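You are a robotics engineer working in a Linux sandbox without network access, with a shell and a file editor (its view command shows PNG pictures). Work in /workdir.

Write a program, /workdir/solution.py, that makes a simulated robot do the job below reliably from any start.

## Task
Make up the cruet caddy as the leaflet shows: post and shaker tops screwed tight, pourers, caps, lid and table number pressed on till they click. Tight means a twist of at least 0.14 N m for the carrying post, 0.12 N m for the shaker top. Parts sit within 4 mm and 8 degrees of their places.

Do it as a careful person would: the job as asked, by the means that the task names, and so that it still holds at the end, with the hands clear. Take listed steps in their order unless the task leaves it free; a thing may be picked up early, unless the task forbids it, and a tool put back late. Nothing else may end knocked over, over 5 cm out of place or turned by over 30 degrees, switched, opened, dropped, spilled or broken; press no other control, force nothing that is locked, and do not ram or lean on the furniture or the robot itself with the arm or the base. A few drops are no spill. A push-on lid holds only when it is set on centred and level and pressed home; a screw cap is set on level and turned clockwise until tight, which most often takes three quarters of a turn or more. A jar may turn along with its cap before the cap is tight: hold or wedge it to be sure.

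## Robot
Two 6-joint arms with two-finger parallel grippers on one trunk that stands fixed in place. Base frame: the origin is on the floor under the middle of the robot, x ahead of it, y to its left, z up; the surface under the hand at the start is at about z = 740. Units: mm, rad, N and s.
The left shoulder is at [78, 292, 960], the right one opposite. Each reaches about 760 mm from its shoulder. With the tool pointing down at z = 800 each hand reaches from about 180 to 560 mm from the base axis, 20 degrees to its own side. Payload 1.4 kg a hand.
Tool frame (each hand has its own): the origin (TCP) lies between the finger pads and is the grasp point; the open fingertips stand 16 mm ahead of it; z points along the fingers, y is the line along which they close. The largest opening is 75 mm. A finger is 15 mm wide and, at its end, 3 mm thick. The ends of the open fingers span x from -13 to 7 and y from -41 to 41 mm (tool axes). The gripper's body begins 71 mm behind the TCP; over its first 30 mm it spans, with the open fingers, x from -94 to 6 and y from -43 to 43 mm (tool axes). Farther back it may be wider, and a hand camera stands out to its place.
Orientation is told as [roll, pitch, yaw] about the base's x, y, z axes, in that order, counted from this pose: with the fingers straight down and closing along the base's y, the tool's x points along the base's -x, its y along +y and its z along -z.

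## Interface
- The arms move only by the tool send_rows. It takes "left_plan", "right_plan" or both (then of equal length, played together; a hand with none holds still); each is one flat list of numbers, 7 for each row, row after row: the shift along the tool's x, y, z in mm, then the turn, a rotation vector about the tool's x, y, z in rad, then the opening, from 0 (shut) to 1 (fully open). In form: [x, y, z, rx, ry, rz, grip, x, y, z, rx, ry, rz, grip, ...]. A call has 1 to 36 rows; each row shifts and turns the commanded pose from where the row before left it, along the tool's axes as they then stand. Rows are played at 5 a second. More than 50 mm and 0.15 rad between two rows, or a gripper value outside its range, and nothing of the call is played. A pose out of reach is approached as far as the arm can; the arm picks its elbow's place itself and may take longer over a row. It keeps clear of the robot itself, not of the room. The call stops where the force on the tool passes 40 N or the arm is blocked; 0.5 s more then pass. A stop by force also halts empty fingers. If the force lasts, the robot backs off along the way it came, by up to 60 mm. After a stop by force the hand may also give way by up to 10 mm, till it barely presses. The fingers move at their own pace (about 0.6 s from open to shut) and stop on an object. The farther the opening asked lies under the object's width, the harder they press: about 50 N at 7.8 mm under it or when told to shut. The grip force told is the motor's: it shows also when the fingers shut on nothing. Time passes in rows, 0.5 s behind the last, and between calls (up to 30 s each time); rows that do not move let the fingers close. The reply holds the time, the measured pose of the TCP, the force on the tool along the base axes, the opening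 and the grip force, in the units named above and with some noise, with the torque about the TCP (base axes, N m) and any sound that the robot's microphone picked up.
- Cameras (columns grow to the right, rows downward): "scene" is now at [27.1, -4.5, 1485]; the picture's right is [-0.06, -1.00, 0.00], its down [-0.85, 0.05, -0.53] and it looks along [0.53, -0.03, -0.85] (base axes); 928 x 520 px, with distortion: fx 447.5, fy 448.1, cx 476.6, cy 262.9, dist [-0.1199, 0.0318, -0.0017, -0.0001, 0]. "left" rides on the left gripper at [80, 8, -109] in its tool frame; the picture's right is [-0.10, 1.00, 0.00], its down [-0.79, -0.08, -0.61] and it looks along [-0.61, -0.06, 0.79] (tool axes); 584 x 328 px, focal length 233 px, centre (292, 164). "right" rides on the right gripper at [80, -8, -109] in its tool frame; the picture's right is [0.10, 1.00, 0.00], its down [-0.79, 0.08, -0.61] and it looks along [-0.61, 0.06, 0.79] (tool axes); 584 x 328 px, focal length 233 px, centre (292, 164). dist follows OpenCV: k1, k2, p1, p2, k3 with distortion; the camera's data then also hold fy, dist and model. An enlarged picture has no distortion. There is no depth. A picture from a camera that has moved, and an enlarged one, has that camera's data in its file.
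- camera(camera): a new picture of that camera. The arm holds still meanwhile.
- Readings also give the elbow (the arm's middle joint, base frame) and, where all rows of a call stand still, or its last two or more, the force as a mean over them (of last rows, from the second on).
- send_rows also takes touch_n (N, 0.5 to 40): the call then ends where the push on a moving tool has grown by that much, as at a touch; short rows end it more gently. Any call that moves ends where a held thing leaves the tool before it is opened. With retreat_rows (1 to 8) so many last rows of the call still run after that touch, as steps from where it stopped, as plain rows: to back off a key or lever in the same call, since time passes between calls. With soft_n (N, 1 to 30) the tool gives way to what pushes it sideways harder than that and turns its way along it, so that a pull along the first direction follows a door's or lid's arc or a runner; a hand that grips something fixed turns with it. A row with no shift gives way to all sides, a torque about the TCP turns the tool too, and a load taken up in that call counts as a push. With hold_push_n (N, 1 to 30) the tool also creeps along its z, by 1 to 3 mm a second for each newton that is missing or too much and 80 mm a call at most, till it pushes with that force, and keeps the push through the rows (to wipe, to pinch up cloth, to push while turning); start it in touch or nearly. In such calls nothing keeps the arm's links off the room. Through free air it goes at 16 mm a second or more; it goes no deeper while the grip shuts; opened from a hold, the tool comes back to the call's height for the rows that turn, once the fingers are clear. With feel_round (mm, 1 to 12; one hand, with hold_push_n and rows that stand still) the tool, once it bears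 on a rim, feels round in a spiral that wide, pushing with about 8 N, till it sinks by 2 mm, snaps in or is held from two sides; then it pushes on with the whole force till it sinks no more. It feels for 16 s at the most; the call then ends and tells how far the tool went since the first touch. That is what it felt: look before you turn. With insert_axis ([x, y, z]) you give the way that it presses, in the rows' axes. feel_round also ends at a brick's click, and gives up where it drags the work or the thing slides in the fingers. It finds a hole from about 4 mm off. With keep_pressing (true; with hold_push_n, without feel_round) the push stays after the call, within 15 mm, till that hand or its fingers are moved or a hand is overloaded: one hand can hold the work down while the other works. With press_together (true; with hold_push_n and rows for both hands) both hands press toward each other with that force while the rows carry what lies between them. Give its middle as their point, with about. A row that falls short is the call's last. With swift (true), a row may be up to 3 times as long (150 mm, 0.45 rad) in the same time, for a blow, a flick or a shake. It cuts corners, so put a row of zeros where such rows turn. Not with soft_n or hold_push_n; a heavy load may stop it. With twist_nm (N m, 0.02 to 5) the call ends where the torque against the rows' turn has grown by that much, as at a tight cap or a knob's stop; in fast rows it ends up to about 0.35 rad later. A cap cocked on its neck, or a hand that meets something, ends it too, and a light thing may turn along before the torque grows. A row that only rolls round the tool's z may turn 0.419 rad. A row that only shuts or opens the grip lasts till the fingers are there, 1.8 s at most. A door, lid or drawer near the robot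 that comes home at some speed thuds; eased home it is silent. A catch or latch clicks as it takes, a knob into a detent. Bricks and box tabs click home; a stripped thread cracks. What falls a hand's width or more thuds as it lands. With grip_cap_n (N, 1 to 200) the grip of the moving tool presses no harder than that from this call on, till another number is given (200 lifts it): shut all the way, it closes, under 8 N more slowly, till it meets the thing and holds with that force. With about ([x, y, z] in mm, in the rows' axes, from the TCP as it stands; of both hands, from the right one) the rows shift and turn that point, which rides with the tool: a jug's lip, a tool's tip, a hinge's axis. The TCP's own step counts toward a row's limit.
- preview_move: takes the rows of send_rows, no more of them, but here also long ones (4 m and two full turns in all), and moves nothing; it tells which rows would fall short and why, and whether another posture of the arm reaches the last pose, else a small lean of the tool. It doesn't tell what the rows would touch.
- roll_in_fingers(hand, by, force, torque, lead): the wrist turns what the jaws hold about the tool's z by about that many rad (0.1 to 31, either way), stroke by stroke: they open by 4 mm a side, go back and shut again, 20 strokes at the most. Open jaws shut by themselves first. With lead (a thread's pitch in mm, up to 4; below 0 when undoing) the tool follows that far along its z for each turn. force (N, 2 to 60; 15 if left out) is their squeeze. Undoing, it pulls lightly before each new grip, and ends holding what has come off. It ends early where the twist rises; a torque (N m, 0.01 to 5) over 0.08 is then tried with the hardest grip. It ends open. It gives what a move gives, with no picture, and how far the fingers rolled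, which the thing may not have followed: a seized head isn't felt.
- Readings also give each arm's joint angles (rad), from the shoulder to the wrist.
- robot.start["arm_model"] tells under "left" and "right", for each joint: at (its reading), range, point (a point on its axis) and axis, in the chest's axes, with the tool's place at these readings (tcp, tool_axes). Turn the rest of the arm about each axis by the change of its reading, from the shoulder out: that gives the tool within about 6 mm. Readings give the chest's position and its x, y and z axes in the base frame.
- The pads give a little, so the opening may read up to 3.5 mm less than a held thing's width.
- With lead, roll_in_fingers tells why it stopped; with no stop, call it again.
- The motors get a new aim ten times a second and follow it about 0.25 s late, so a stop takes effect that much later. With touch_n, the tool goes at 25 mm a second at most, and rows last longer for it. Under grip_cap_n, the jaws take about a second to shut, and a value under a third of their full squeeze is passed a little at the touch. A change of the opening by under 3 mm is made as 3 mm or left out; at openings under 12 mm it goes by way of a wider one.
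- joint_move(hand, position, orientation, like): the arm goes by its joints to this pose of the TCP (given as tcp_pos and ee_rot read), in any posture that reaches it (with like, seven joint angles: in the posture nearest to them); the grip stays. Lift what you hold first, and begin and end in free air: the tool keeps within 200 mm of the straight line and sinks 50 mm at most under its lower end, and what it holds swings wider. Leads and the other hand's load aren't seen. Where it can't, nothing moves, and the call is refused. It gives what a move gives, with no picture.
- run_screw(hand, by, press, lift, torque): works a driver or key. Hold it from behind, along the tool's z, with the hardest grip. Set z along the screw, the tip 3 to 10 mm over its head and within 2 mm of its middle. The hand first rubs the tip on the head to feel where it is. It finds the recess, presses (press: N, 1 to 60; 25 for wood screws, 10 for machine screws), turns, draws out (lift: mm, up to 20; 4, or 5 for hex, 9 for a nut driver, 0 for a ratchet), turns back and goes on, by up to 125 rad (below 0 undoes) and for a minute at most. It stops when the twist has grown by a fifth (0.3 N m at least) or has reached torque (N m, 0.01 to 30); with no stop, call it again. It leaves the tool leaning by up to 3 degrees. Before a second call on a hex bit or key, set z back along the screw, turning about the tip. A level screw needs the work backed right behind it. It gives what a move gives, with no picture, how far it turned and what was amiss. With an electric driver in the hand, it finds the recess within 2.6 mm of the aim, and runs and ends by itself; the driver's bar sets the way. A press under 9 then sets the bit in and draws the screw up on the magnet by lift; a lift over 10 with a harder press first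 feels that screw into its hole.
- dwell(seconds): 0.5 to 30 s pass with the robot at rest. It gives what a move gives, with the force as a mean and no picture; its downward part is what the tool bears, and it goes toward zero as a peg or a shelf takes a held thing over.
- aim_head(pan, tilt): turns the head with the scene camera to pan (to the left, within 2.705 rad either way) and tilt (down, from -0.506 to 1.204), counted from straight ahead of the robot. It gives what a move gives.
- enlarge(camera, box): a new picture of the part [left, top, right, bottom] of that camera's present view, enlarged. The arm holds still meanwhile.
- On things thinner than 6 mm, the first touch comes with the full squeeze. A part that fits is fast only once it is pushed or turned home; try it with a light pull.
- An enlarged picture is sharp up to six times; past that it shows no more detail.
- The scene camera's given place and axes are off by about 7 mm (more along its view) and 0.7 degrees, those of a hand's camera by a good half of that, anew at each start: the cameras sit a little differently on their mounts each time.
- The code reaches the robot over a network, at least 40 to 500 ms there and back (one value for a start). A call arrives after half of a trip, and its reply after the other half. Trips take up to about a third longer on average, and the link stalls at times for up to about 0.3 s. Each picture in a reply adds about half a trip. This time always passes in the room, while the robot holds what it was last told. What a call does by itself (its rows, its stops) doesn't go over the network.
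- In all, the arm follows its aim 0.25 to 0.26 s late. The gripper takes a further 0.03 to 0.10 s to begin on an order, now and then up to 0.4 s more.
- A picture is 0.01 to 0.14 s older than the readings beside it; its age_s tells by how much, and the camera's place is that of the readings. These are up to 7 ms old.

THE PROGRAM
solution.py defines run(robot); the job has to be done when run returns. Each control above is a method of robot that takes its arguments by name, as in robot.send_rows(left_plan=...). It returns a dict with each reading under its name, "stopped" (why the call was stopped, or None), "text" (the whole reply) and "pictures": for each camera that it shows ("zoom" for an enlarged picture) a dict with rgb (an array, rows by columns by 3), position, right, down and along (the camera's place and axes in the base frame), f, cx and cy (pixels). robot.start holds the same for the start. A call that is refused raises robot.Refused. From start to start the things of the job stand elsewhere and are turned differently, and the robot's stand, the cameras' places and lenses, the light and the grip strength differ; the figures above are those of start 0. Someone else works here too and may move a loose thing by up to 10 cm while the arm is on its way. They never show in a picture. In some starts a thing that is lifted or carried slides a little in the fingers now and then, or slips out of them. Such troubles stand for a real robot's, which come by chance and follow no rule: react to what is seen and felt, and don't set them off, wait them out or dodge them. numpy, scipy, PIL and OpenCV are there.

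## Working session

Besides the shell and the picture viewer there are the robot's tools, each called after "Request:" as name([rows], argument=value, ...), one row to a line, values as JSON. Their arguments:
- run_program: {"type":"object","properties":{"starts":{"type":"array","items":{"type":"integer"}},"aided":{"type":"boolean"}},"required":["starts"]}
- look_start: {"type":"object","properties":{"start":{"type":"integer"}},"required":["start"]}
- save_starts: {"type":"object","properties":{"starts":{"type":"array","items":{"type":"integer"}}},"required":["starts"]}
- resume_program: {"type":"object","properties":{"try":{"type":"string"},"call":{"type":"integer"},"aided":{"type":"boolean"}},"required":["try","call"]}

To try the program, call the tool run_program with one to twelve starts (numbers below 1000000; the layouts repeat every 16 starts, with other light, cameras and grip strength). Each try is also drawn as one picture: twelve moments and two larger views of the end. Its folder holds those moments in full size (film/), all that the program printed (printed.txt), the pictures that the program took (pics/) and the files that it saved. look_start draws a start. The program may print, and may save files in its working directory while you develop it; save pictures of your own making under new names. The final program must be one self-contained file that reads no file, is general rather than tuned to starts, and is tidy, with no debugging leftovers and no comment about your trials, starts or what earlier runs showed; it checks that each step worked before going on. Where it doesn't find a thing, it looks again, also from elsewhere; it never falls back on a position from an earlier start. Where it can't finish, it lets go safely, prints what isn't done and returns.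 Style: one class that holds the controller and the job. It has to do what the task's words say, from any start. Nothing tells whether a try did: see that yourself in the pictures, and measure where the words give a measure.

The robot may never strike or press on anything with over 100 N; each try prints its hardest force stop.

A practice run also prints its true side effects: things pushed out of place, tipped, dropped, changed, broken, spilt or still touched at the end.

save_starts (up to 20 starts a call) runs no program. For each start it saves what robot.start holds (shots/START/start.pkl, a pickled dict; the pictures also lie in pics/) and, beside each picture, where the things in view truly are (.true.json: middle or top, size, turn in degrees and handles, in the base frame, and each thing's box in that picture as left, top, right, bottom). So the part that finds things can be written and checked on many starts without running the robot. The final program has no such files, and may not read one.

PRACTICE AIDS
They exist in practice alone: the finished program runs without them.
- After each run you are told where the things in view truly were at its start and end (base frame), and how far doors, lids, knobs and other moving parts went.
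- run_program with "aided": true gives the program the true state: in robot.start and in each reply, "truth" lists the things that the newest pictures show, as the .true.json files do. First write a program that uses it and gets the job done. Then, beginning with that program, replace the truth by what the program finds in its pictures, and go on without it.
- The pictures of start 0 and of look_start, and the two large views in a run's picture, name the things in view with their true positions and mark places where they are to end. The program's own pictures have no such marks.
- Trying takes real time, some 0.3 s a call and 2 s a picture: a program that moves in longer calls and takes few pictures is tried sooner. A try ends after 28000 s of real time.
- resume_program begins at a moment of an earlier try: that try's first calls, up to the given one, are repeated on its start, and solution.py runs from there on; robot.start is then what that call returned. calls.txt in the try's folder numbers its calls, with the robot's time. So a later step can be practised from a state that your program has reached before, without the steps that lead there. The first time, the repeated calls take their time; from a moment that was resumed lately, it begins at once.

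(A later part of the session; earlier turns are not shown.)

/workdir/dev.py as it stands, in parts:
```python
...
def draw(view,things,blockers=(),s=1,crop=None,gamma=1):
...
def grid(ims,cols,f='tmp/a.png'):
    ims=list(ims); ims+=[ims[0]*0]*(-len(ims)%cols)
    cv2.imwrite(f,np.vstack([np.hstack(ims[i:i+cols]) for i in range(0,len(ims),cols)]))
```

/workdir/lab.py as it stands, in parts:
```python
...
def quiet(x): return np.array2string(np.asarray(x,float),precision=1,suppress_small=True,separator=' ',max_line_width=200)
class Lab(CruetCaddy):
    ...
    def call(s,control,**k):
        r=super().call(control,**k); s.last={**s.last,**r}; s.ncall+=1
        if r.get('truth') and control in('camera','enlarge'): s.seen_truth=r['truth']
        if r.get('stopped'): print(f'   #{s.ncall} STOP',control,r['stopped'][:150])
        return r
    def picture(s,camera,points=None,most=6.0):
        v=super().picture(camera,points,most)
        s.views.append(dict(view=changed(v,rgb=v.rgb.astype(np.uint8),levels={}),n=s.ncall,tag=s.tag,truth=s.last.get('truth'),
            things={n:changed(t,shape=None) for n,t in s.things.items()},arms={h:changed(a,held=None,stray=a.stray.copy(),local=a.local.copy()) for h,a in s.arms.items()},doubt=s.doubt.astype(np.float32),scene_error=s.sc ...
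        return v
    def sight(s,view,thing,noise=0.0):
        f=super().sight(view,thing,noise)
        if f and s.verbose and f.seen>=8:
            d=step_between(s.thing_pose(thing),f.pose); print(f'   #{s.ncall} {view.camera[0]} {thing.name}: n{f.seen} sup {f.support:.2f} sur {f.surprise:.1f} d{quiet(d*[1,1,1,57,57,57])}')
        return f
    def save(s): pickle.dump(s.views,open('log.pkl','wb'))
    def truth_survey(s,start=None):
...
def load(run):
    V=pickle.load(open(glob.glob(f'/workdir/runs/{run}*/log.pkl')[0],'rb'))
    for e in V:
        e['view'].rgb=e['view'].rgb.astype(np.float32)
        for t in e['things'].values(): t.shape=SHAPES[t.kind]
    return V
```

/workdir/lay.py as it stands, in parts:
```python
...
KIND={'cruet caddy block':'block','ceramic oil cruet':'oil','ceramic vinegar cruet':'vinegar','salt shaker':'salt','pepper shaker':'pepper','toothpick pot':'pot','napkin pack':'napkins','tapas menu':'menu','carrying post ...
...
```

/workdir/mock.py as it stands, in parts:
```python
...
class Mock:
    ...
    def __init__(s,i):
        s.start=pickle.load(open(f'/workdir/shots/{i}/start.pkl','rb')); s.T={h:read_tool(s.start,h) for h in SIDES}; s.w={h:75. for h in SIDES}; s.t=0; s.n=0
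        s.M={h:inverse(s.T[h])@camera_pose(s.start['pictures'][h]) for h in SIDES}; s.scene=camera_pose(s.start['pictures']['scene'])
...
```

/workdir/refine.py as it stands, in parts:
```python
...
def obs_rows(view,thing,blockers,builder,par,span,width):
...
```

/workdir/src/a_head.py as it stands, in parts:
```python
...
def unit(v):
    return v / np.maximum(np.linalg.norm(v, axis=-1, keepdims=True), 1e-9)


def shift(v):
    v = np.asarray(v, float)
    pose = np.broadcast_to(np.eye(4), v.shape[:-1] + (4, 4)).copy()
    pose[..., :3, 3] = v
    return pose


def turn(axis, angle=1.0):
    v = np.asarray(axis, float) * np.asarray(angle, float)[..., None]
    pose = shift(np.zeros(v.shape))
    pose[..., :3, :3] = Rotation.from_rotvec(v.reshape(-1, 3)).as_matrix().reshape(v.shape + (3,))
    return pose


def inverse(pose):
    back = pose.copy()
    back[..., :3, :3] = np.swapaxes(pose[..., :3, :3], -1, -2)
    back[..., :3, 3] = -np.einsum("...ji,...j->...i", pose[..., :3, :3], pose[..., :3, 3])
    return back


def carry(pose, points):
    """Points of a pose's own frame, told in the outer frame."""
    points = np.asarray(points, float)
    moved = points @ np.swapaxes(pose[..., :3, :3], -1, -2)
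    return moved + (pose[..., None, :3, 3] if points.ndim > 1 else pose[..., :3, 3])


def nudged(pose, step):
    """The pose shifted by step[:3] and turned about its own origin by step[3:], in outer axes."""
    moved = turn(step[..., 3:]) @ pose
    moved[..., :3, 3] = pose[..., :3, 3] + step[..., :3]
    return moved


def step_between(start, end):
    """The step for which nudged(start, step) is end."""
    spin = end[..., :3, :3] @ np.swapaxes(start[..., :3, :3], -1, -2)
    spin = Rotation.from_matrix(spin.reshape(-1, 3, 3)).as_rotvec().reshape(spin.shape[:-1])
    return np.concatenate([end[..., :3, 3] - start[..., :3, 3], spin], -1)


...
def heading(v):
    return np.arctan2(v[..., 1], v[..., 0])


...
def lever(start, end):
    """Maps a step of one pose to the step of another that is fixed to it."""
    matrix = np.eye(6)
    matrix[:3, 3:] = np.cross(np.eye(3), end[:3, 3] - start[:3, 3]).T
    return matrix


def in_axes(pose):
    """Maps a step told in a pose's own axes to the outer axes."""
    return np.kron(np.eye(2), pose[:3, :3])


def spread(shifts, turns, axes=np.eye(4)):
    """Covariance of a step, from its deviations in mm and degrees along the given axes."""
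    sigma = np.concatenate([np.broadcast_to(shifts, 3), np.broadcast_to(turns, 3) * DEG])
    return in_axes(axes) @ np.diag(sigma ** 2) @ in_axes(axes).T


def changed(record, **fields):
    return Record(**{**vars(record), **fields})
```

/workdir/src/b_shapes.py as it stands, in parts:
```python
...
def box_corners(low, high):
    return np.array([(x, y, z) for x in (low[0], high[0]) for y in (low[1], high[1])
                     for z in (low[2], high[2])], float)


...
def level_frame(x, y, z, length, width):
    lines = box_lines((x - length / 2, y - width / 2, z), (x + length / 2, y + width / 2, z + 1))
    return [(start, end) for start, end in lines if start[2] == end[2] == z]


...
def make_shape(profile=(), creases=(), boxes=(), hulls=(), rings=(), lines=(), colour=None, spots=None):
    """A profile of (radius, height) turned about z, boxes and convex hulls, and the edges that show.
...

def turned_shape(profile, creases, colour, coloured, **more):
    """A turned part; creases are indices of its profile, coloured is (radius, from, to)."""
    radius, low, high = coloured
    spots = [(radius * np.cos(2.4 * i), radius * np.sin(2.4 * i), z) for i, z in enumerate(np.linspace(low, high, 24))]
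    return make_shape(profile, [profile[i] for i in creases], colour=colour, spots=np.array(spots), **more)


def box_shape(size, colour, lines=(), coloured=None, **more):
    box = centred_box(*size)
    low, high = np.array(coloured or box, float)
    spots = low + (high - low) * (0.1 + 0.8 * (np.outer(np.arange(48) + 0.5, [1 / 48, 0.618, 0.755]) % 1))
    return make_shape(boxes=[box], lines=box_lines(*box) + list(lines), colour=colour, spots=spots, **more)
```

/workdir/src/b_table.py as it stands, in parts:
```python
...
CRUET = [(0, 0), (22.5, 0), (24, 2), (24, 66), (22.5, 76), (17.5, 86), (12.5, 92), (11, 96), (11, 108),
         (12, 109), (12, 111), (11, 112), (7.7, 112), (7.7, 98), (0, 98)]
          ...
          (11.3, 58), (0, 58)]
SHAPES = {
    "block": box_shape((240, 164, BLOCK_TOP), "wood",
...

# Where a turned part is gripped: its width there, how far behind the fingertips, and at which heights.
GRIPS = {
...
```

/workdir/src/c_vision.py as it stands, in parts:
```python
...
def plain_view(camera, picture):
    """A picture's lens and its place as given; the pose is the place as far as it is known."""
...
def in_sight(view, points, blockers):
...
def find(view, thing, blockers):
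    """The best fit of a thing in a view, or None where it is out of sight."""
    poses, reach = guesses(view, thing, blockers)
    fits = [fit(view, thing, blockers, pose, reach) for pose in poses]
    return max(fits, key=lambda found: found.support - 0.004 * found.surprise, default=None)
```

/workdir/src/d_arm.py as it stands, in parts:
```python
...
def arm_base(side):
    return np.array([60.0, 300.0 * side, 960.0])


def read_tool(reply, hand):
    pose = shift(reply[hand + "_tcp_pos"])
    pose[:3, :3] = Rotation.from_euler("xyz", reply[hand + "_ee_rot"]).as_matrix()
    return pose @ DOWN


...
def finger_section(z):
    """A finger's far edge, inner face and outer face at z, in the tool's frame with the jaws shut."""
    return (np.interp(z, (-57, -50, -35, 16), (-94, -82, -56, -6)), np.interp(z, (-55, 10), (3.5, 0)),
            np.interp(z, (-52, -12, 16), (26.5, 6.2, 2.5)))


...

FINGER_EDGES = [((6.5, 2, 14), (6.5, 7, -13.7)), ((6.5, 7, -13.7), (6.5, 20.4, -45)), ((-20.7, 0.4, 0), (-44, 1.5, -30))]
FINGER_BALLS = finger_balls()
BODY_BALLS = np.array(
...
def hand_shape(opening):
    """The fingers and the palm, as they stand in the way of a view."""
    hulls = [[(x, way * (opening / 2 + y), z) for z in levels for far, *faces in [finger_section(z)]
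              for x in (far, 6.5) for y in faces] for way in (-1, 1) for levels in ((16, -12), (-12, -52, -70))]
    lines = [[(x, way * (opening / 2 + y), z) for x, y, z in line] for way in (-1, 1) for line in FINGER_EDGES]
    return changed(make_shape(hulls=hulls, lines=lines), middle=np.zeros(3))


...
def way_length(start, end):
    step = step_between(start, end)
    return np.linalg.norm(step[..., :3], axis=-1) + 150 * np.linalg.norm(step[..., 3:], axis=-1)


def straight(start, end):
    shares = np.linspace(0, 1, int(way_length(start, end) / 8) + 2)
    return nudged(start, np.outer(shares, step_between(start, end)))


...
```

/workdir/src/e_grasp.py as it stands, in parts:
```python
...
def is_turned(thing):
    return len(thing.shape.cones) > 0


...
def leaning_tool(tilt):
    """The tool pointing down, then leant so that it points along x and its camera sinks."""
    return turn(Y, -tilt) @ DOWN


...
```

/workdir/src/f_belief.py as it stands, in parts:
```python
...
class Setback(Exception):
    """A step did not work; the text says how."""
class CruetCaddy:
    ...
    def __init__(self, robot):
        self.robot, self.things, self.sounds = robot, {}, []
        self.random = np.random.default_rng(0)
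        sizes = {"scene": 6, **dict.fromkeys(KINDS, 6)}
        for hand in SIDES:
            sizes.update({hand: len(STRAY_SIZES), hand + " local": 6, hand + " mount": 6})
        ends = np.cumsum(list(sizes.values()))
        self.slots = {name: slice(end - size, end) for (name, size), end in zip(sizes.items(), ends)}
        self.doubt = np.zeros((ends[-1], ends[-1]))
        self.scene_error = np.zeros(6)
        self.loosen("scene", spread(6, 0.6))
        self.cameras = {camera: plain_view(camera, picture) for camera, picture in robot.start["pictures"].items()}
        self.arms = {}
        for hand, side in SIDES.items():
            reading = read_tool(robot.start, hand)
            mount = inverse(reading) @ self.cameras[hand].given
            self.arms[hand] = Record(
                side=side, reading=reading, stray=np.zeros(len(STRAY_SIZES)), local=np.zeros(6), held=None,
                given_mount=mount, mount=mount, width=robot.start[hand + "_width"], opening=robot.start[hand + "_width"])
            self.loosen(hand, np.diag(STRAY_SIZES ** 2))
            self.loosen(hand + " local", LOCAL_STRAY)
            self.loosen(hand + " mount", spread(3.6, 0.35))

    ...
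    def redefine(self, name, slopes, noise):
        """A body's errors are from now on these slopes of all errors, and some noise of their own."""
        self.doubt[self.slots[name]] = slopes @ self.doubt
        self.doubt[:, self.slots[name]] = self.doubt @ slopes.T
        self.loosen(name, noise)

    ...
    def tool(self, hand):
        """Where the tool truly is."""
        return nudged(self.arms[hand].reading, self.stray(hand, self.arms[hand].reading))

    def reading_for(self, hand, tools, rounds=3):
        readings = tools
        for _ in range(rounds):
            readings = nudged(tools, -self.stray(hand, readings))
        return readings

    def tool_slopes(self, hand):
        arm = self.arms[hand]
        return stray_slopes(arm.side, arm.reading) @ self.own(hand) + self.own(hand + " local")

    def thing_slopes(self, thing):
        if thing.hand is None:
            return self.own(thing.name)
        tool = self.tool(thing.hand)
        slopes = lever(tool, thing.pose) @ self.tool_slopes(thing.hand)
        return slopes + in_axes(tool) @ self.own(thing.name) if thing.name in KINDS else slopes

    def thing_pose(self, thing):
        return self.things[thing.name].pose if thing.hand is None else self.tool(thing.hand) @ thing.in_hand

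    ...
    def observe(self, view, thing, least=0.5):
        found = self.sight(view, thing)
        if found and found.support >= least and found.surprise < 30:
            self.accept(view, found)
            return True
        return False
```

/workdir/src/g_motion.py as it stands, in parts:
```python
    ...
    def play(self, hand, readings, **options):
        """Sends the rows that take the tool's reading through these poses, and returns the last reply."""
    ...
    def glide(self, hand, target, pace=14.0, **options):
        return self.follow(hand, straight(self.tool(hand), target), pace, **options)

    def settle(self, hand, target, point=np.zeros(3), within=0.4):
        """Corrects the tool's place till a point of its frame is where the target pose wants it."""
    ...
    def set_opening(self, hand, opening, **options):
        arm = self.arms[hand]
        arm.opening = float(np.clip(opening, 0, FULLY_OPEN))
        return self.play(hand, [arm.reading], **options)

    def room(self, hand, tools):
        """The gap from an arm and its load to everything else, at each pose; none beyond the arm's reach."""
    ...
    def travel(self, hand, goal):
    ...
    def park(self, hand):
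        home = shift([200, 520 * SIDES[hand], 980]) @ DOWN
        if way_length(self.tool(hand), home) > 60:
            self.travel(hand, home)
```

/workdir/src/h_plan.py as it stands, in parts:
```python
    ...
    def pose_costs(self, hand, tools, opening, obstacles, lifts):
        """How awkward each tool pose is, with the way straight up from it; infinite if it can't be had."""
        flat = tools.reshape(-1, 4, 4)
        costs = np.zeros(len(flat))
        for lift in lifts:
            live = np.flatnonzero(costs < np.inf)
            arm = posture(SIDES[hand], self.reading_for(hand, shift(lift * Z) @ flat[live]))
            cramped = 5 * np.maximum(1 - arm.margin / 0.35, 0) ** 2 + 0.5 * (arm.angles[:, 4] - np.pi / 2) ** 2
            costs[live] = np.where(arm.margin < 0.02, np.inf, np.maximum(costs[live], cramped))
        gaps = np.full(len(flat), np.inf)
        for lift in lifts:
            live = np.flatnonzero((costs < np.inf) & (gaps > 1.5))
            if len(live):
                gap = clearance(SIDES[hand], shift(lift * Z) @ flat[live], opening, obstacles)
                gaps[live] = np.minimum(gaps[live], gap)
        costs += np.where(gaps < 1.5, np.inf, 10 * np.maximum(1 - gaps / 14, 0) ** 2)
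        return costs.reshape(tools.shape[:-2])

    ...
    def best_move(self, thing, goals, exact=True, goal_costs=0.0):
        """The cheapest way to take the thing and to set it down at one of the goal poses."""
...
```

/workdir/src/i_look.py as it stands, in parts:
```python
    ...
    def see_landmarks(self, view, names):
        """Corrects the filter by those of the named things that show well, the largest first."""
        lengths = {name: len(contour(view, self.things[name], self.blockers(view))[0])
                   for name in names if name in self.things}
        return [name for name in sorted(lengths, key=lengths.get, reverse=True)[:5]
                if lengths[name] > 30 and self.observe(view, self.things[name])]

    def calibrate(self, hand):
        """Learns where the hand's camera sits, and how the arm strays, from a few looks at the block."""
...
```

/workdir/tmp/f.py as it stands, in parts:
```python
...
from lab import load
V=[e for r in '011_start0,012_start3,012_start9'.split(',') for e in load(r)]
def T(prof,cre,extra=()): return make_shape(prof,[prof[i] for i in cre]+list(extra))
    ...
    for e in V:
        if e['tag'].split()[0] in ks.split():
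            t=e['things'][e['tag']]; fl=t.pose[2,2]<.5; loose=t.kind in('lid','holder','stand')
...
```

```bash
cd /workdir && sed -i "s/if e\['tag'\].split()\[0\] in/if (e['tag']+' x').split()[0] in/" tmp/f.py && cp tmp/f.py tmp/shapes.py && ./py tmp/f.py
cat > tmp/g.py <<'E'
from refine import *
from lab import load
V=[e for r in '011_start0,012_start3,012_start9'.split(',') for e in load(r) if e['tag']=='fingers']
def fshape(p,op):
    P=p.reshape(-1,3); E=[(0,1),(1,2),(3,4),(4,5),(6,7)]
    return changed(make_shape(hulls=[box_corners((-90,-40,-100),(0,40,-71))],lines=[[(x,w*(op/2+y),z) for x,y,z in P[list(e)]] for w in(-1,1) for e in E if op>35 or e[0] not in(3,4)]),middle=np.zeros(3),radius=30)
par=np.array([(5,2,14.5),(4,7,-13.7),(0,13,-26),(5,0,15.5),(-6,0,15.5),(-20.7,.4,0),(5.8,.2,15.8),(5.8,1.6,15.8)],float).ravel()
sig=np.array([(3,1,.3),(3,1,2),(3,2,.1),(.3,.3,.5),(2,.3,1),(2,.5,.1),(.3,.01,.3),(.3,.01,.3)],float).ravel()
obs=[]
for i,e in enumerate(V):
    v=e['view']; a=e['arms'][v.camera]; obs.append((i//3,changed(v,pose=a.given_mount),a.width))
g=len(V)//3
for i in range(16):
    st=pickle.load(open(f'shots/{i}/start.pkl','rb'))
    for h in SIDES: v=plain_view(h,st['pictures'][h]); obs.append((g,changed(v,pose=inverse(read_tool(st,h))@v.pose),st[h+'_width'])); g+=1
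poses=[None]*g; cam=[None]*g
for k,v,op in obs[::-1]:
    if poses[k] is None:
        L=lever(v.pose,np.eye(4)); S=L@spread(3.6,.3)@L.T; cam[k]=np.linalg.inv(S)
        poses[k]=find(v,Record(name='f',shape=hand_shape(op),pose=np.eye(4),spread=S),[]).pose
p0=par.copy()
for it,(span,wd) in enumerate([(8,4),(6,3),(5,2),(4,1.5),(3,1),(3,1),(3,1),(3,1)]):
    n=len(par); A=np.zeros((n+6*g,)*2); b=np.zeros(n+6*g); A[:n,:n]=np.diag(sig**-2.); b[:n]=(p0-par)/sig**2; sup=[]
    for k in range(g): sl=slice(n+6*k,n+6*k+6); A[sl,sl]+=cam[k]; b[sl]-=cam[k]@step_between(np.eye(4),poses[k])
    for k,v,op in obs:
        J,Js,m,w,su=obs_rows(v,Record(name='f',shape=fshape(par,op),pose=poses[k]),[],[fshape(par+1e-4*e,op) for e in np.eye(n)],par,span,wd); sup.append(su); w=w*(1 if v.f>300 else .1)
        ix=np.r_[:n,n+6*k:n+6*k+6]; JJ=np.hstack([Js,J]); A[np.ix_(ix,ix)]+=JJ.T@(JJ*w[:,None]); b[ix]+=JJ.T@(w*m)
    d=np.linalg.solve(A,b); par=par+d[:n]; poses=[nudged(P,s) for P,s in zip(poses,d[n:].reshape(-1,6))]
print(par.reshape(-1,3).round(2).tolist(),np.round(sup[:18],2),np.mean(sup[18:]).round(2))
D=np.array([step_between(np.eye(4),P) for P in poses])*[1,1,1,57,57,57]; print(D[::2].mean(0),D[1::2].mean(0),D.std(0))
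grid([draw(obs[i][1],[Record(name='f',shape=fshape(par,obs[i][2]),pose=poses[obs[i][0]])],gamma=.55) for i in (0,1,2,9,10,11)],3)
E
./py tmp/g.py
```

```text
oil vinegar
  n 12 support 0.86 sd [0.  0.2 0.2 0.5 0.8 1.3 0.5 0.9 0.1 0.6 0.2 0.7 0.1 0.1 0.1 0.7 0.1 0.1 0.1 0.1]
   [24.34, 2.34, 22.54, 75.76, 18.53, 82.35, 14.55, 88.83, 11.89, 95.65, 11.43, 108.95, 12.42, 112.71, 8.02, 66.05, 34.36, 36.36, 56.63, 58.62]
salt pepper
  n 12 support 0.84 sd [0.  0.2 0.5 0.5 1.4 0.  0.1 0.  0.2 0.2 0.1 0.1]
   [18.13, 2.18, 46.29, 17.09, 49.69, 13.61, 62.61, 11.46, 24.35, 25.72, 43.52, 43.52]
pot
  n 6 support 0.81 sd [0.  0.2 0.2 1.5 0.2 0.  0.2 0.1 0.  0.2 0.2 0.2 0.2]
   [15.96, 2.69, 45.08, 15.0, 44.96, 13.03, 53.98, 10.87, 9.99, 21.81, 23.05, 38.54, 39.79]
lid
  n 6 support 0.75 sd [0.  0.1 0.  0.1 0.5]
   [16.03, 25.58, 15.12, 28.96, 29.69]
top
  n 10 support 0.69 sd [0.  0.  0.  0.  1.5 0.4 0.1 0.1]
   [17.53, 12.32, 16.0, 15.95, 8.1, 17.99, 18.52, 0.97]
number
  n 6 support 0.58 sd [0.  0.1 0.  0.1]
   [16.17, 21.54, 13.07, 24.6]
post
  n 6 support 0.81 sd [1.5 1.5 0.  1.1 1.1 0.2 0.1 0.2 1.  1.2 0.1 0.4]
   [12.5, 13.0, 5.95, 100.99, 7.01, 107.78, 13.91, 133.05, 10.42, 137.56, 3.48, 147.88]
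pourer
  n 14 support 0.65 sd [0.1 0.4 0.  0.1 0.  0.1 1.1 1.  0.2 0.  0.6 0.  0.1]
   [6.8, 0.54, 7.54, 10.52, 11.53, 20.15, 10.16, 21.35, 4.41, 3.06, 31.19, 2.73, 50.39]
cap
  n 16 support 0.79 sd [0. 0. 0. 0.]
   [7.15, 16.01, 4.96, 17.97]
napkins
  n 8 support 0.82 sd [0.2 0.1 0.1]
   [83.98, 21.98, 84.66]
holder
  n 10 support 0.62 sd [0.1 0.1 0.1]
   [99.53, 44.0, 21.85]
stand
  n 6 support 0.96 sd [0.2 0.1 0.1 0.1 0.2 0.2 0.1 0.1 0.1]
   [160.37, 80.41, 19.84, 2.04, -50.22, -0.07, 55.11, 8.16, 13.76]
menu
  n 10 support 0.89 sd [0.2 0.1 0.1 0.1]
   [89.4, 3.49, 124.67, 99.7]
[[6.08, 3.17, 14.52], [4.82, 8.84, -18.73], [0.14, 13.49, -26.0], [5.0, 0.01, 15.95], [-5.29, 0.03, 15.98], [-19.22, 0.01, -0.0], [5.54, 0.2, 15.64], [5.93, 1.6, 15.89]] [0.51 0.71 0.72 0.34 0.57 0.58 0.43 0.63 0.63 0.31 0.61 0.62 0.52 0.7  0.71 0.51 0.68 0.66] 0.72
[ 0.69 -0.05  0.7   0.03 -0.05  0.03] [-1.21  0.46 -0.62 -0.07  0.04  0.01] [3.09 2.39 2.82 0.14 0.34 0.07]
```

View /workdir/tmp/a.png

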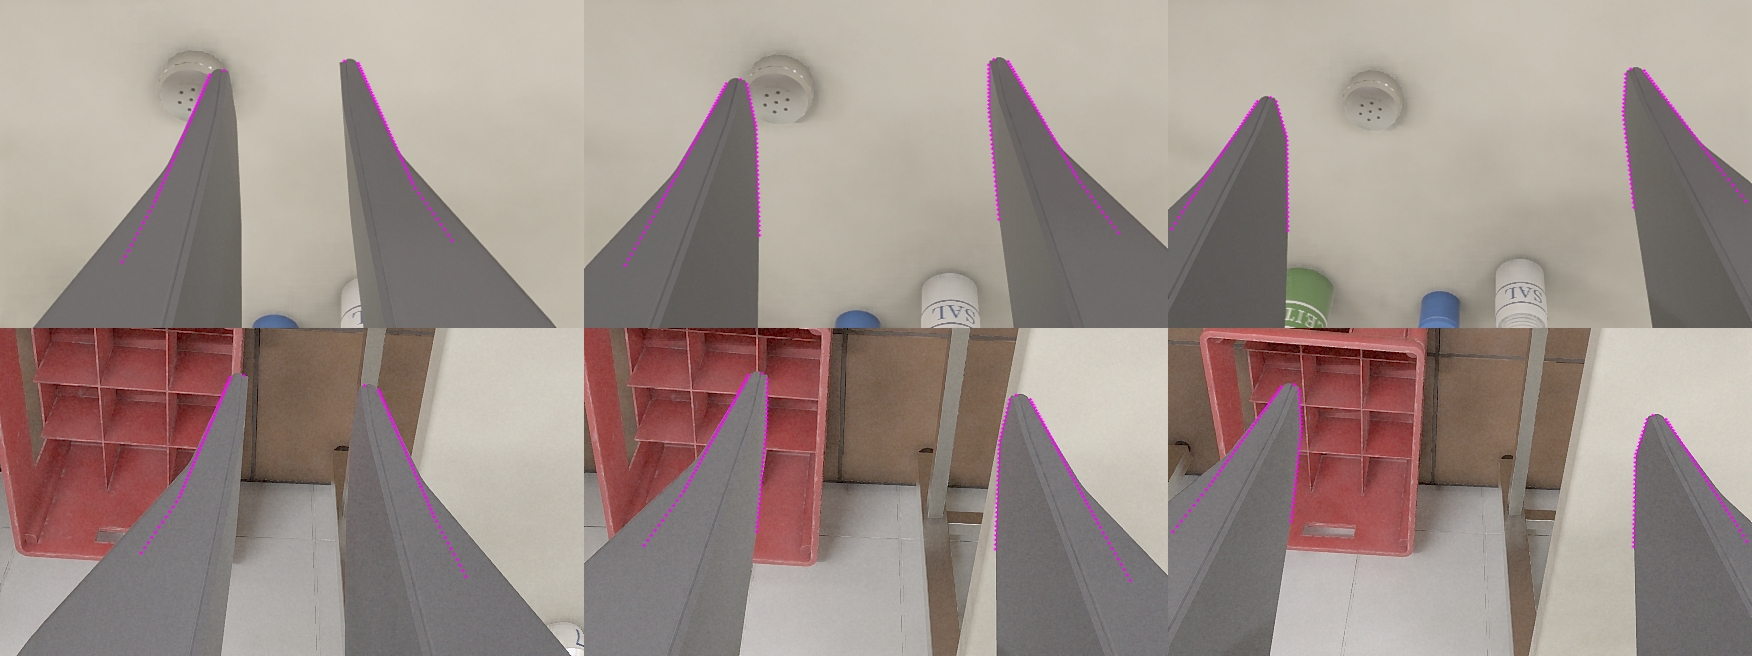

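```bash
cd /workdir && sed -i 's/par=np.array(\[(5,2,14.5),(4,7,-13.7),(0,13,-26)/par=np.array([(6,3.1,14.5),(5,7.6,-11),(5,16,-28)/; s/(3,2,.1),(.3,.3,.5)/(3,3,.1),(.3,.3,.5)/; s/\[(8,4),(6,3),/[(14,7),(10,5),(6,3),/' tmp/g.py && ./py tmp/g.py
```

```text
[[5.55, 3.28, 14.5], [5.7, 7.75, -11.24], [5.97, 14.45, -28.0], [5.0, -0.02, 15.87], [-5.34, -0.0, 15.88], [-19.81, 0.07, -0.0], [5.52, 0.2, 15.58], [5.92, 1.6, 15.85]] [0.99 0.99 0.99 0.94 0.94 0.92 0.98 0.98 0.99 0.94 0.96 0.97 0.99 0.99 0.97 0.94 0.96 0.96] 0.9
[ 0.43 -0.09  0.39 -0.03 -0.01  0.02] [-1.28  0.45 -0.65 -0.06 -0.    0.02] [3.   2.44 2.98 0.15 0.15 0.09]
```

```bash
cd /workdir && python3 - <<'E'
s=open('src/b_shapes.py').read()
s=s.replace('''def turned_shape(profile, creases, colour, coloured, **more):
    """A turned part; creases are indices of its profile, coloured is (radius, from, to)."""''','''def turned_shape(profile, creases, colour, coloured, stripes=()):
    """A turned part; creases are indices of its profile, coloured is (radius, from, to)."""''').replace('''    return make_shape(profile, [profile[i] for i in creases], colour=colour, spots=np.array(spots), **more)''','''    stripes = [(np.max(profile, 0)[0] + 0.2, z) for z in stripes]
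    return make_shape(profile, [profile[i] for i in creases] + stripes, colour=colour, spots=np.array(spots))''')
open('src/b_shapes.py','w').write(s)
s=open('src/b_table.py').read()
i=s.index('CRUET ='); j=s.index('SHAPES =')
s=s[:i]+'''CRUET = [(0, 0), (22.5, 0), (24.2, 2.3), (24.2, 66), (22.4, 75.4), (18.4, 82), (14.5, 88.4), (11.8, 95),
         (11.4, 108.3), (12.3, 109.3), (12.3, 111.1), (11.4, 112.1), (8, 112.1), (8, 90), (0, 90)]
CRUET_STRIPES = (34.1, 36.1, 56.3, 58.3)
SHAKER = [(0, 0), (16.5, 0), (18.05, 2.1), (18.05, 46), (17, 49.4), (13.6, 49.4), (13.6, 62.3), (11.4, 62.3),
          (11.4, 56), (0, 56)]
SHAKER_STRIPES = (24.2, 25.5, 42.7, 44)
'''+s[j:]
i=s.index('    "stand"'); j=s.index('# Where a turned')
s=s[:i]+'''    "stand": box_shape((160, 80, 20), "white", level_frame(0, 0, 2, 160, 80),
                       rings=[(-50, 0, 20, 8.15), (0, 0, 20, 8.15), (55, 0, 20, 13.7)]),
    "holder": box_shape((100, 44, 22), "wood"),
    "leaflet": box_shape((430, 6, 320), "white"),
    "menu": box_shape((89.4, 3.6, 124.8), "red", [((-44.7, y, 99.7), (44.7, y, 99.7)) for y in (-1.8, 1.8)],
                      ((-44.7, -1.8, 100), (44.7, 1.8, 124.8))),
    "napkins": box_shape((84.4, 22, 85), "white"),
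    "oil": turned_shape(CRUET, (2, 10, 12), "green", (14, 10, 80), CRUET_STRIPES),
    "vinegar": turned_shape(CRUET, (2, 10, 12), "red", (14, 10, 80), CRUET_STRIPES),
    "salt": turned_shape(SHAKER, (2, 6, 7), "white", (11, 5, 50), SHAKER_STRIPES),
    "pepper": turned_shape(SHAKER, (2, 6, 7), "black", (11, 5, 50), SHAKER_STRIPES),
    "pot": turned_shape([(0, 0), (14.5, 0), (16, 2.6), (16, 45), (13, 45), (13, 54), (10.9, 54), (10, 54), (10, 68),
                         (0, 68)], (2, 3, 5), "yellow", (10, 5, 38), (21.8, 23, 38.5, 39.8)),
    "lid": turned_shape([(0, 0), (16, 0), (16, 25.6), (15.1, 25.6), (15.1, 29), (8, 30.5), (0, 31)], (1, 2, 4),
                        "blue", (10, 5, 27)),
    "top": turned_shape([(0, 0), (17.45, 0), (17.45, 12.2), (15.95, 15.9), (8, 17.8), (1, 18.3), (0, 18.3)],
                        (1, 2, 3, 5), "steel", (8, 14, 17)),
    "number": turned_shape([(0, 0), (16.1, 0), (16.1, 21.6), (13, 24.6), (0, 24.6)], (1, 2, 3), "white", (9, 15, 24)),
    "post": turned_shape([(0, 0), (12.5, 0), (12.5, 13), (6, 13.5), (6, 101), (7, 101), (13.95, 108), (13.95, 133),
                          (10.4, 137.7), (3.5, 137.7), (3.5, 148), (0, 148)], (1, 2, 6, 7, 10), "wood", (8, 112, 134)),
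    "pourer": turned_shape([(0, 0), (6.5, 0), (7.5, 1), (7.5, 10.5), (11.5, 10.5), (11.5, 20.2), (10.2, 21.4),
                            (4.4, 21.4), (3.05, 31.2), (2.75, 50.5), (0, 50.5)], (2, 4, 5, 9), "wood", (4, 1, 9)),
    "cap": turned_shape([(0, 0), (7.15, 0), (7.15, 16), (5, 18), (0, 18)], (1, 2, 3), "black", (4, 3, 15)),
}

'''+s[j:]
open('src/b_table.py','w').write(s)
s=open('src/d_arm.py').read()
i=s.index('FINGER_EDGES ='); j=s.index('FINGER_BALLS = finger')
s=s[:i]+'''FINGER_EDGES = [((5.55, 3.28, 14.5), (5.7, 7.75, -11.24)), ((5.7, 7.75, -11.24), (5.97, 14.45, -28)),
                ((5, 0, 15.87), (-5.34, 0, 15.87)), ((-5.34, 0, 15.87), (-19.8, 0.07, 0)),
                ((5.6, 0.2, 15.7), (5.8, 2.4, 15.7))]
'''+s[j:]
s=s.replace('(26.5, 6.2, 2.5))','(25.5, 7.9, 3.2))').replace('np.interp(z, (-57, -50, -35, 16), (-94, -82, -56, -6))','np.interp(z, (-57, -50, -35, 16), (-94, -82, -54, -5.5))')
s=s.replace('for x in (far, 6.5) for y in faces]','for x in (far + 0.3, 5.4) for y in faces]')
open('src/d_arm.py','w').write(s)
E
cat > solution.py <<'E'
import sys; sys.path.insert(0,'/workdir')
from lab import *
def run(robot):
    s=Lab(robot); s.truth_survey(); h='right'; a=s.arms[h]
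    try:
        s.verbose=False; s.calibrate(h)
        B=s.things['block']; m=carry(B.pose,[0,-54,30]); T=shift(m+[-30,-30,50])@turn(Z,heading(m-arm_base(-1)))@leaning_tool(.5)
        s.travel(h,T); s.see_landmarks(s.picture(h),['block'])
        print('hysteresis')
        for d in(X,-X,Y,-Y,Z,-Z):
            s.glide(h,shift(15*d)@T); s.glide(h,T); e=step_between(T,s.tool(h)); f=s.sight(s.picture(h),B,spread(1,.3))
            print(quiet(d),'reading miss',quiet(e*[1,1,1,57,57,57]),'seen',quiet(step_between(B.pose,f.pose)*[1,1,1,570,570,570]),s.last[h+'_force'])
        print('small steps')
        for d in(X,Y,Z):
            o=[]; P=s.tool(h)
            for k in (.5,.5,.5,.5,.5,-.5,-.5,-.5,-.5,-.5):
                s.glide(h,shift(k*d)@s.tool(h)); o.append(step_between(P,s.tool(h))[:3]@d)
            print(quiet(o))
        print('touch'); s.set_opening(h,0)
        P=shift([400,-170,760])@leaning_tool(.3); s.travel(h,shift(30*Z)@P)
        for tn,pace in((2,2),(4,2),(4,5),(8,2),(8,5)):
            s.glide(h,shift(10*Z)@P); r=s.glide(h,shift(-10*Z)@P,pace,touch_n=tn)
            print(tn,pace,'tip z',carry(s.tool(h),[6,0,16])[2].round(1),r[h+'_force'])
        print(r['text'])
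        for k in range(5):
            r=s.play(h,[shift(-2*Z)@a.reading]); print(carry(s.tool(h),[6,0,16]).round(1),r[h+'_force'],r[h+'_torque'])
            if r['stopped']: break
        s.glide(h,shift(10*Z)@P); s.glide(h,shift(-10*Z)@P,3,touch_n=4)
        for F in(5,15,30):
            r=s.play(h,[a.reading]*8,hold_push_n=F); print(F,carry(s.tool(h),[6,0,16]).round(1),r[h+'_force'],r.get(h+'_mean force'))
        print(r['text'])
        s.glide(h,shift(40*Z)@P); print(quiet(step_between(shift(40*Z)@P,s.tool(h))))
    finally: s.save(); print(s.ncall,s.last['clock'])
E
./py mock.py 0 | tail -1
```

```text
20 18.4Traceback (most recent call last):
  File "/workdir/mock.py", line 36, in <module>
    m=Mock(i); t=time.time(); runpy.run_path('/workdir/solution.py')['run'](m); print('mock ok',m.n,m.t,time.time()-t)
                              ~~~~~~~~~~~~~~~~~~~~~~~~~~~~~~~~~~~~~~~~~~~~~^^^
  File "/workdir/solution.py", line 12, in run
    print(quiet(d),'reading miss',quiet(e*[1,1,1,57,57,57]),'seen',quiet(step_between(B.pose,f.pose)*[1,1,1,570,570,570]),s.last[h+'_force'])
                                                                                             ^^^^^^
AttributeError: 'NoneType' object has no attribute 'pose'
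```

Request:
run_program(starts=[0], aided=true)

```text
start 0: the program ran to its end; ended at 99 s after 88 calls; force stops 0; side effects: none; picture: runs/013_start0/film.png
truly, at the start (base frame, mm): cruet caddy block middle [440.0, 117.0, 761.0], turned -3.0 degrees; ceramic oil cruet middle [513.0, 350.0, 796.0], turned -136.0 degrees; ceramic vinegar cruet middle [651.0, 146.0, 796.0], turned 83.0 degrees; salt shaker middle [507.0, 520.0, 771.0], turned -100.0 degrees; pepper shaker middle [668.0, 269.0, 771.0], turned -124.0 degrees; toothpick pot middle [326.0, 256.0, 774.0], turned 72.0 degrees; napkin pack middle [679.0, 76.0, 782.0], turned -168.0 degrees; tapas menu middle [675.0, -120.0, 806.0], turned -117.0 degrees; carrying post middle [557.0, -383.0, 818.0], turned -91.0 degrees; table number middle [333.0, -435.0, 752.0], turned 167.0 degrees; steel pourer middle [480.0, -51.0, 751.0], turned -61.0 degrees; pourer cap middle [489.0, -239.0, 747.0], turned 79.0 degrees; steel pourer middle [662.0, -255.0, 751.0], turned 69.0 degrees; pourer cap middle [344.0, -281.0, 747.0], turned 25.0 degrees; shaker top middle [517.0, 242.0, 749.0], turned -98.0 degrees; shaker top middle [339.0, 440.0, 749.0], turned 41.0 degrees
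truly, at the end (base frame, mm): cruet caddy block middle [440.0, 117.0, 761.0], turned -3.0 degrees; ceramic oil cruet middle [513.0, 350.0, 796.0], turned -136.0 degrees; ceramic vinegar cruet middle [651.0, 146.0, 796.0], turned 83.0 degrees; salt shaker middle [507.0, 520.0, 771.0], turned -100.0 degrees; pepper shaker middle [668.0, 269.0, 771.0], turned -124.0 degrees; toothpick pot middle [326.0, 256.0, 774.0], turned 72.0 degrees; napkin pack middle [679.0, 76.0, 782.0], turned -168.0 degrees; tapas menu middle [675.0, -120.0, 806.0], turned -117.0 degrees; carrying post middle [557.0, -383.0, 818.0], turned -91.0 degrees; table number middle [333.0, -435.0, 752.0], turned 167.0 degrees; steel pourer middle [480.0, -51.0, 751.0], turned -61.0 degrees; pourer cap middle [489.0, -239.0, 747.0], turned 79.0 degrees; steel pourer middle [662.0, -255.0, 751.0], turned 69.0 degrees; pourer cap middle [344.0, -281.0, 747.0], turned 25.0 degrees; shaker top middle [517.0, 242.0, 749.0], turned -98.0 degrees; shaker top middle [339.0, 440.0, 749.0], turned 41.0 degrees
 0.1]
clock: 83.4
left_tcp_pos: [197.1, 519.8, 980.4]
left_ee_rot: [0.004, 0.005, 0.005]
left_force: [0.4, 1.2, 0.0]
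left_torque: [0.02, 0.02, -0.01]
left_width: 75.0
left_grip_force: 0.0
left_joint angles: [-0.878, 0.051, 0.0, 1.773, 1.319, 1.576, -0.873]
left_elbow: [81.0, 326.1, 1223.8]
right_tcp_pos: [404.2, -175.0, 753.6]
right_ee_rot: [-0.07, -0.233, 0.101]
right_force: [2.3, 1.2, 0.1]
right_torque: [-0.01, 0.07, 0.0]
right_width: 0.0
right_grip_force: 32.4
right_joint angles: [0.375, 0.635, 0.0, 1.941, 0.36, 1.7, 0.269]
right_elbow: [224.1, -235.0, 1172.1]
right joints allow a turn about the tool's z of: [1.745, -2.443]
chest position: [0.1, -0.1, 959.9]
chest axes: [[1.0, 0.0, 0.0], [0.0, 1.0, 0.0], [0.0, 0.0, 1.0]]
head pan, tilt: [0.0, 1.0]
stopped in row 7 (right hand): the force on the tool changed by as much as was asked; the commanded pose now lies on the row's line, as far along as the tool got
[ 398.8 -169.8  738.7] [-3.1, -2.1, 4.6] [0.06, -0.07, -0.02]
[ 398.5 -170.5  738.3] [-5.7, -1.2, 11.0] [0.03, -0.13, -0.01]
[ 398.2 -170.   738. ] [-5.1, -2.2, 14.1] [0.11, -0.16, -0.02]
[ 398.2 -170.   737.5] [-5.6, -1.2, 19.9] [0.19, -0.13, -0.05]
[ 397.9 -170.   737.1] [-6.8, -2.4, 25.0] [0.25, -0.2, -0.05]
   #84 STOP send_rows stopped in row 7 (right hand): the force on the tool changed by as much as was asked; the commanded pose now lies on the row's line, as far along as t
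5 [ 398.4 -170.8  738.5] [-2.4, 0.1, 6.8] [-3.48, -0.95, 7.41]
15 [ 398.2 -171.2  737.8] [-4.2, -0.3, 16.3] [-5.14, -0.6, 16.1]
30 [ 396.7 -172.2  735.2] [-7.1, -1.5, 30.2] [-7.02, -1.46, 28.66]
clock: 96.8
left_tcp_pos: [197.1, 519.8, 980.4]
left_ee_rot: [0.004, 0.005, 0.005]
left_force: [0.0, -0.4, 1.1]
left_mean force: [0.3, 0.18, -0.01]
left_torque: [-0.01, 0.0, -0.01]
left_width: 75.0
left_grip_force: 0.0
left_joint angles: [-0.878, 0.049, 0.0, 1.773, 1.319, 1.576, -0.873]
left_elbow: [81.0, 325.0, 1224.1]
right_tcp_pos: [402.5, -177.7, 749.9]
right_ee_rot: [-0.068, -0.216, 0.094]
right_force: [-7.1, -1.5, 30.2]
right_mean force: [-7.02, -1.46, 28.66]
right_torque: [0.26, -0.26, -0.04]
right_width: 0.0
right_grip_force: 33.2
right_joint angles: [0.368, 0.649, 0.0, 1.936, 0.367, 1.695, 0.269]
right_elbow: [228.0, -235.1, 1169.8]
right joints allow a turn about the tool's z of: [1.745, -2.443]
chest position: [-0.4, -0.0, 959.9]
chest axes: [[1.0, 0.0, 0.0005], [0.0, 1.0, -0.0001], [-0.0005, 0.0001, 1.0]]
head pan, tilt: [0.0, 1.0]
[ 4.5  0.6 -9.1  0.  -0.  -0. ]
88 98.7
```

```bash
cd /workdir && grep -v "^left\|^right\|^chest\|^head" runs/013_start0/printed.txt | head -28 | cut -c1-170
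```

```text
hysteresis
[1. 0. 0.] reading miss [-1.6 -1.2 -2.3 -0.7  0.6  0.7] seen [-0.4  0.8  0.9  1.3 -0.4  0.3] [4.4, 3.4, -0.9]
[-1. -0. -0.] reading miss [ 0.4  1.2  2.2  0.4 -0.6 -0.5] seen [ 0.  -0.5  0.   1.   1.1 -0.2] [-4.4, -5.1, 0.5]
[0. 1. 0.] reading miss [-2.1  0.5 -2.2 -0.5  0.7 -0.3] seen [ 0.6 -0.6  0.4  1.9  0.6 -0.8] [4.4, 3.8, -0.3]
[-0. -1. -0.] reading miss [ 1.6  1.5  3.8  0.8 -0.5  0.8] seen [-1.   0.6 -0.2  0.8  0.6  1.1] [-4.2, -4.9, 0.1]
[0. 0. 1.] reading miss [ 0.4 -0.8  3.6 -0.4 -0.2 -0.1] seen [-1.1  0.6 -0.2  0.5  0.4  0.8] [0.4, -0.2, 2.1]
[-0. -0. -1.] reading miss [ 0.6 -0.4 -3.5  0.1  0.3 -0. ] seen [ 0.6 -0.4  0.5  1.7  0.6 -0.7] [-1.0, -1.1, -1.6]
small steps
[1.  1.  1.1 2.5 2.9 2.9 2.8 1.4 1.4 0.6]
[0.  0.5 0.5 1.5 1.8 1.8 1.8 1.2 1.2 0.6]
[-0.  -0.  -0.   1.   1.6  1.6  0.3  0.7  0.7 -0.2]
touch
   #69 STOP send_rows stopped in row 3 (right hand): the force on the tool changed by as much as was asked; the commanded pose now lies on the row's line, as far along as
2 2 tip z 753.1 [0.9, 0.6, -0.3]
   #71 STOP send_rows stopped in row 2 (right hand): the force on the tool changed by as much as was asked; the commanded pose now lies on the row's line, as far along as
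4 2 tip z 752.1 [1.5, 0.9, -0.5]
   #73 STOP send_rows stopped in row 7 (right hand): the force on the tool changed by as much as was asked; the commanded pose now lies on the row's line, as far along as
4 5 tip z 738.9 [-0.4, -1.0, 1.4]
   #75 STOP send_rows stopped in row 12 (right hand): the force on the tool changed by as much as was asked; the commanded pose now lies on the row's line, as far along a
8 2 tip z 739.0 [-2.7, -1.2, 0.8]
   #77 STOP send_rows stopped in row 7 (right hand): the force on the tool changed by as much as was asked; the commanded pose now lies on the row's line, as far along as
8 5 tip z 739.1 [2.3, 1.2, 0.1]
clock: 83.4
stopped in row 7 (right hand): the force on the tool changed by as much as was asked; the commanded pose now lies on the row's line, as far along as the tool got
[ 398.8 -169.8  738.7] [-3.1, -2.1, 4.6] [0.06, -0.07, -0.02]
[ 398.5 -170.5  738.3] [-5.7, -1.2, 11.0] [0.03, -0.13, -0.01]
[ 398.2 -170.   738. ] [-5.1, -2.2, 14.1] [0.11, -0.16, -0.02]
[ 398.2 -170.   737.5] [-5.6, -1.2, 19.9] [0.19, -0.13, -0.05]
```

```bash
cd /workdir
cat > src/j_skills.py <<'E'
    # ---- Taking and setting down --------------------------------------------------------------

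    def close_up(self, hand, things, margin=8.0):
        """An enlarged view of the things, as far as they are in the hand camera's field."""
        points = np.concatenate([carry(thing.pose, box_corners(thing.shape.rim.min(0) - margin,
                                                               thing.shape.rim.max(0) + margin)) for thing in things])
        return self.picture(hand, points, 4.0)

    def hover_near(self, hand, target, points):
        """A roomy pose with a free straight way to the target, from which the points are seen if possible."""
        ups, backs = np.array(list(product((0, 15, 30, 50, 75, 105, 140, 180), (0, 25, 50, 80)))).T
        hovers = shift(np.outer(ups, Z)) @ target @ shift(np.outer(backs, -Z))
        gaps, need = self.room(hand, hovers), min(self.room(hand, target[None])[0] - 0.5, 5)
        blockers = [thing for thing in self.things.values() if thing.hand is None]
        seen = np.array([in_sight(changed(self.cameras[hand], pose=hover @ self.arms[hand].mount), points,
                                  blockers).mean() for hover in hovers])
        costs = way_length(hovers, target) / 100 - 2 * seen + 4 * np.maximum(1 - gaps / 22, 0)
        for i in np.argsort(costs):
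            if gaps[i] > 6 and self.room(hand, straight(hovers[i], target)).min() > need:
                return hovers[i]
        raise Setback(f"no free approach for the {hand} arm")

    def attach(self, hand, thing):
        """Notes that the pads have centred the thing and hold it."""
        tool = self.tool(hand)
        slopes = in_axes(tool).T @ (self.thing_slopes(thing) - lever(tool, thing.pose) @ self.tool_slopes(hand))
        held = inverse(tool) @ thing.pose
        pinch = shift(held[:3, 3] + held[:3, 2] * np.dot(8 * Z - held[:3, 3], held[:3, 2]))
        across = unit(Y - held[:3, 2] * held[1, 2]) if is_turned(thing) else held[:3, 1] * np.sign(held[1, 1])
        centring = np.r_[-pinch[1, 3] * Y, np.cross(across, Y)]
        thing.hand, thing.in_hand = hand, nudged(pinch, centring) @ inverse(pinch) @ held
        to_origin = lever(pinch, held)
        self.redefine(thing.name, to_origin @ np.diag([1, 0, 1, 0, 1, 0]) @ lever(held, pinch) @ slopes,
                      to_origin @ spread([0.7, 0.3, 0.7], [0.6, 1.2, 0.6]) @ to_origin.T)
        thing.pose, self.arms[hand].held = self.thing_pose(thing), thing

    def take(self, thing, hand, grasp):
        arm, width = self.arms[hand], GRIPS[thing.kind][0]
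        self.park(OTHER[hand])
        arm.opening = min(width + 20, FULLY_OPEN)
        marks = carry(thing.pose, thing.shape.rim + unit(thing.shape.rim - thing.shape.middle) * 3)
        self.travel(hand, self.hover_near(hand, thing.pose @ grasp, marks))
        self.see_landmarks(self.picture(hand), ["block", "stand"])
        self.observe(self.close_up(hand, [thing], 14), thing)
        start = self.tool(hand)
        near = nudged(thing.pose @ grasp, np.r_[unit(start[:3, 3] - (thing.pose @ grasp)[:3, 3]) * 12, 0, 0, 0])
        self.glide(hand, near)
        self.observe(self.close_up(hand, [thing]), thing)
        self.glide(hand, thing.pose @ grasp, 6)
        self.settle(hand, thing.pose @ grasp, within=1.0)
        self.set_opening(hand, 0)
        self.attach(hand, thing)
        self.glide(hand, shift(30 * Z) @ self.tool(hand), 8)

    def tool_for(self, thing, pose):
        """The tool's pose that gives a held thing this pose; a turned part keeps its spin."""
        return pose @ inverse(thing.in_hand)

    def look_at_fit(self, hand, support):
        thing = self.arms[hand].held
        self.see_landmarks(self.picture(hand), ["block"])
        view = self.close_up(hand, [thing] + ([] if support.name == "block" else [support]))
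        self.observe(view, thing)
        self.observe(view, support)

    def poise(self, hand, support, seat, entry):
        """Brings the load over its seat on the support, entry above it."""
        thing = self.arms[hand].held
        above = lambda gap: self.tool_for(thing, support.pose @ shift((entry + gap) * Z) @ seat)
        marks = carry(support.pose @ seat, [(30 * np.cos(a), 30 * np.sin(a), entry + 3) for a in range(6)])
        self.travel(hand, self.hover_near(hand, above(14), marks))
        self.look_at_fit(hand, support)
        self.glide(hand, above(14))
        self.glide(hand, above(5), 6)
        self.settle(hand, above(5), thing.in_hand[:3, 3])
        self.look_at_fit(hand, support)
        self.settle(hand, above(4), thing.in_hand[:3, 3])

    def let_go(self, hand, support, seat, noise):
        arm = self.arms[hand]
        thing, arm.held = arm.held, None
        self.set_opening(hand, GRIPS[thing.kind][0] + 12)
        pose = support.pose @ seat
        self.put(thing.name, pose, noise, lever(support.pose, pose) @ self.thing_slopes(support))
        self.glide(hand, self.hover_near(hand, self.tool(hand), pose[None, :3, 3]))

E
python3 - <<'E'
s=open('/workdir/src/h_plan.py').read()
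s=s.replace("self.reading_for(hand, shift(lift * Z) @ flat[live]))","self.reading_for(hand, shift(lift * Z) @ flat[live], 1))")
open('/workdir/src/h_plan.py','w').write(s)
s=open('/workdir/lab.py').read()
s=s.replace("    def save(s)",'''    def checkpoint(s,name):
        s.call('dwell',seconds=.5)
        pickle.dump({k:v for k,v in s.__dict__.items() if k not in('robot','views','last')},open(f'/workdir/tmp/ck_{name}.pkl','wb')); print('CHECKPOINT',name,s.ncall)
    @staticmethod
    def resume(robot,name,cls=None):
        s=object.__new__(cls or Lab); s.__dict__.update(pickle.load(open(f'/workdir/tmp/ck_{name}.pkl','rb'))); s.robot=robot; s.views=[]; s.last=robot.start; return s
    def tru(s,name,cam=None):
        "true pose (rounded) of a thing minus the estimate"
        if cam: s.picture(cam)
        t=s.things[name]; m=carry(t.pose,t.shape.height/2*Z)
        C=[x for x in s.last.get('truth') or [] if KIND.get(x['name'])==t.kind]
        if not C: return f'{name}: no truth'
        x=min(C,key=lambda x:np.linalg.norm(m-x['centre'])); return f"{name}: true-est{quiet(x['centre']-m)} tilt {x['tilt']} yaw {x['yaw']} z{x['foot_top_z']}"
    def st(s,h,tag=''):
        r=s.last; t=s.arms[h].held; extra=[l for l in r['text'].split('\\n') if not l.startswith(('left','right','chest','head','clock'))]
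        p=carry(inverse(s.things['block'].pose),t.pose[:3,3] if t else s.tool(h)[:3,3])
        print(f'  #{s.ncall} {tag} at{quiet(p)} F{r[h+"_force"]} M{r[h+"_torque"]} w{r[h+"_width"]} g{r[h+"_grip_force"]}',' | '.join(extra)[:260])
    def save(s)''').replace("        if r.get('stopped'): print(f'   #{s.ncall} STOP',control,r['stopped'][:150])\n","        if r.get('stopped') and 'as much as was asked' not in r['stopped']: print(f'   #{s.ncall} STOP',control,r['stopped'][:150])\n")
s=s.replace("        f=super().sight(view,thing,noise)\n","        if os.environ.get('MOCK'): return None\n        f=super().sight(view,thing,noise)\n")
s=s.replace("if r.get('truth') and control in('camera','enlarge'): s.seen_truth=r['truth']","pass")
open('/workdir/lab.py','w').write(s)
E
cat > solution.py <<'E'
import sys; sys.path.insert(0,'/workdir')
from lab import *
def run(robot):
    s=Lab(robot); s.truth_survey()
    try:
        s.verbose=False
        for h in SIDES: s.calibrate(h); s.park(h)
        s.verbose=True
        t=s.things['post']; B=s.things['block']; m=s.best_move(t,B.pose@shift([0,8,30])@SPINS); h=m.hand
        s.take(t,h,m.grasp); s.st(h,'taken')
        seat=inverse(B.pose)@m.goal; s.poise(h,B,seat,12); s.st(h,'poised'); print(s.tru('post'))
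        s.checkpoint('post')
        r=s.glide(h,shift(-20*Z)@s.tool(h),3,touch_n=8); s.st(h,'touch'); print(s.tru('post',h))
        s.play(h,[s.arms[h].reading]*5,hold_push_n=10,insert_axis=(-s.tool(h)[2,:3]).tolist()); s.st(h,'push'); print(s.tru('post',h))
    finally: s.save(); print(s.ncall,s.last['clock'])
E
./py mock.py 0 | tail -3
```

```text
post: no truth
49 52.10000000000001
mock ok 27 52.10000000000001 1.7651894092559814
```

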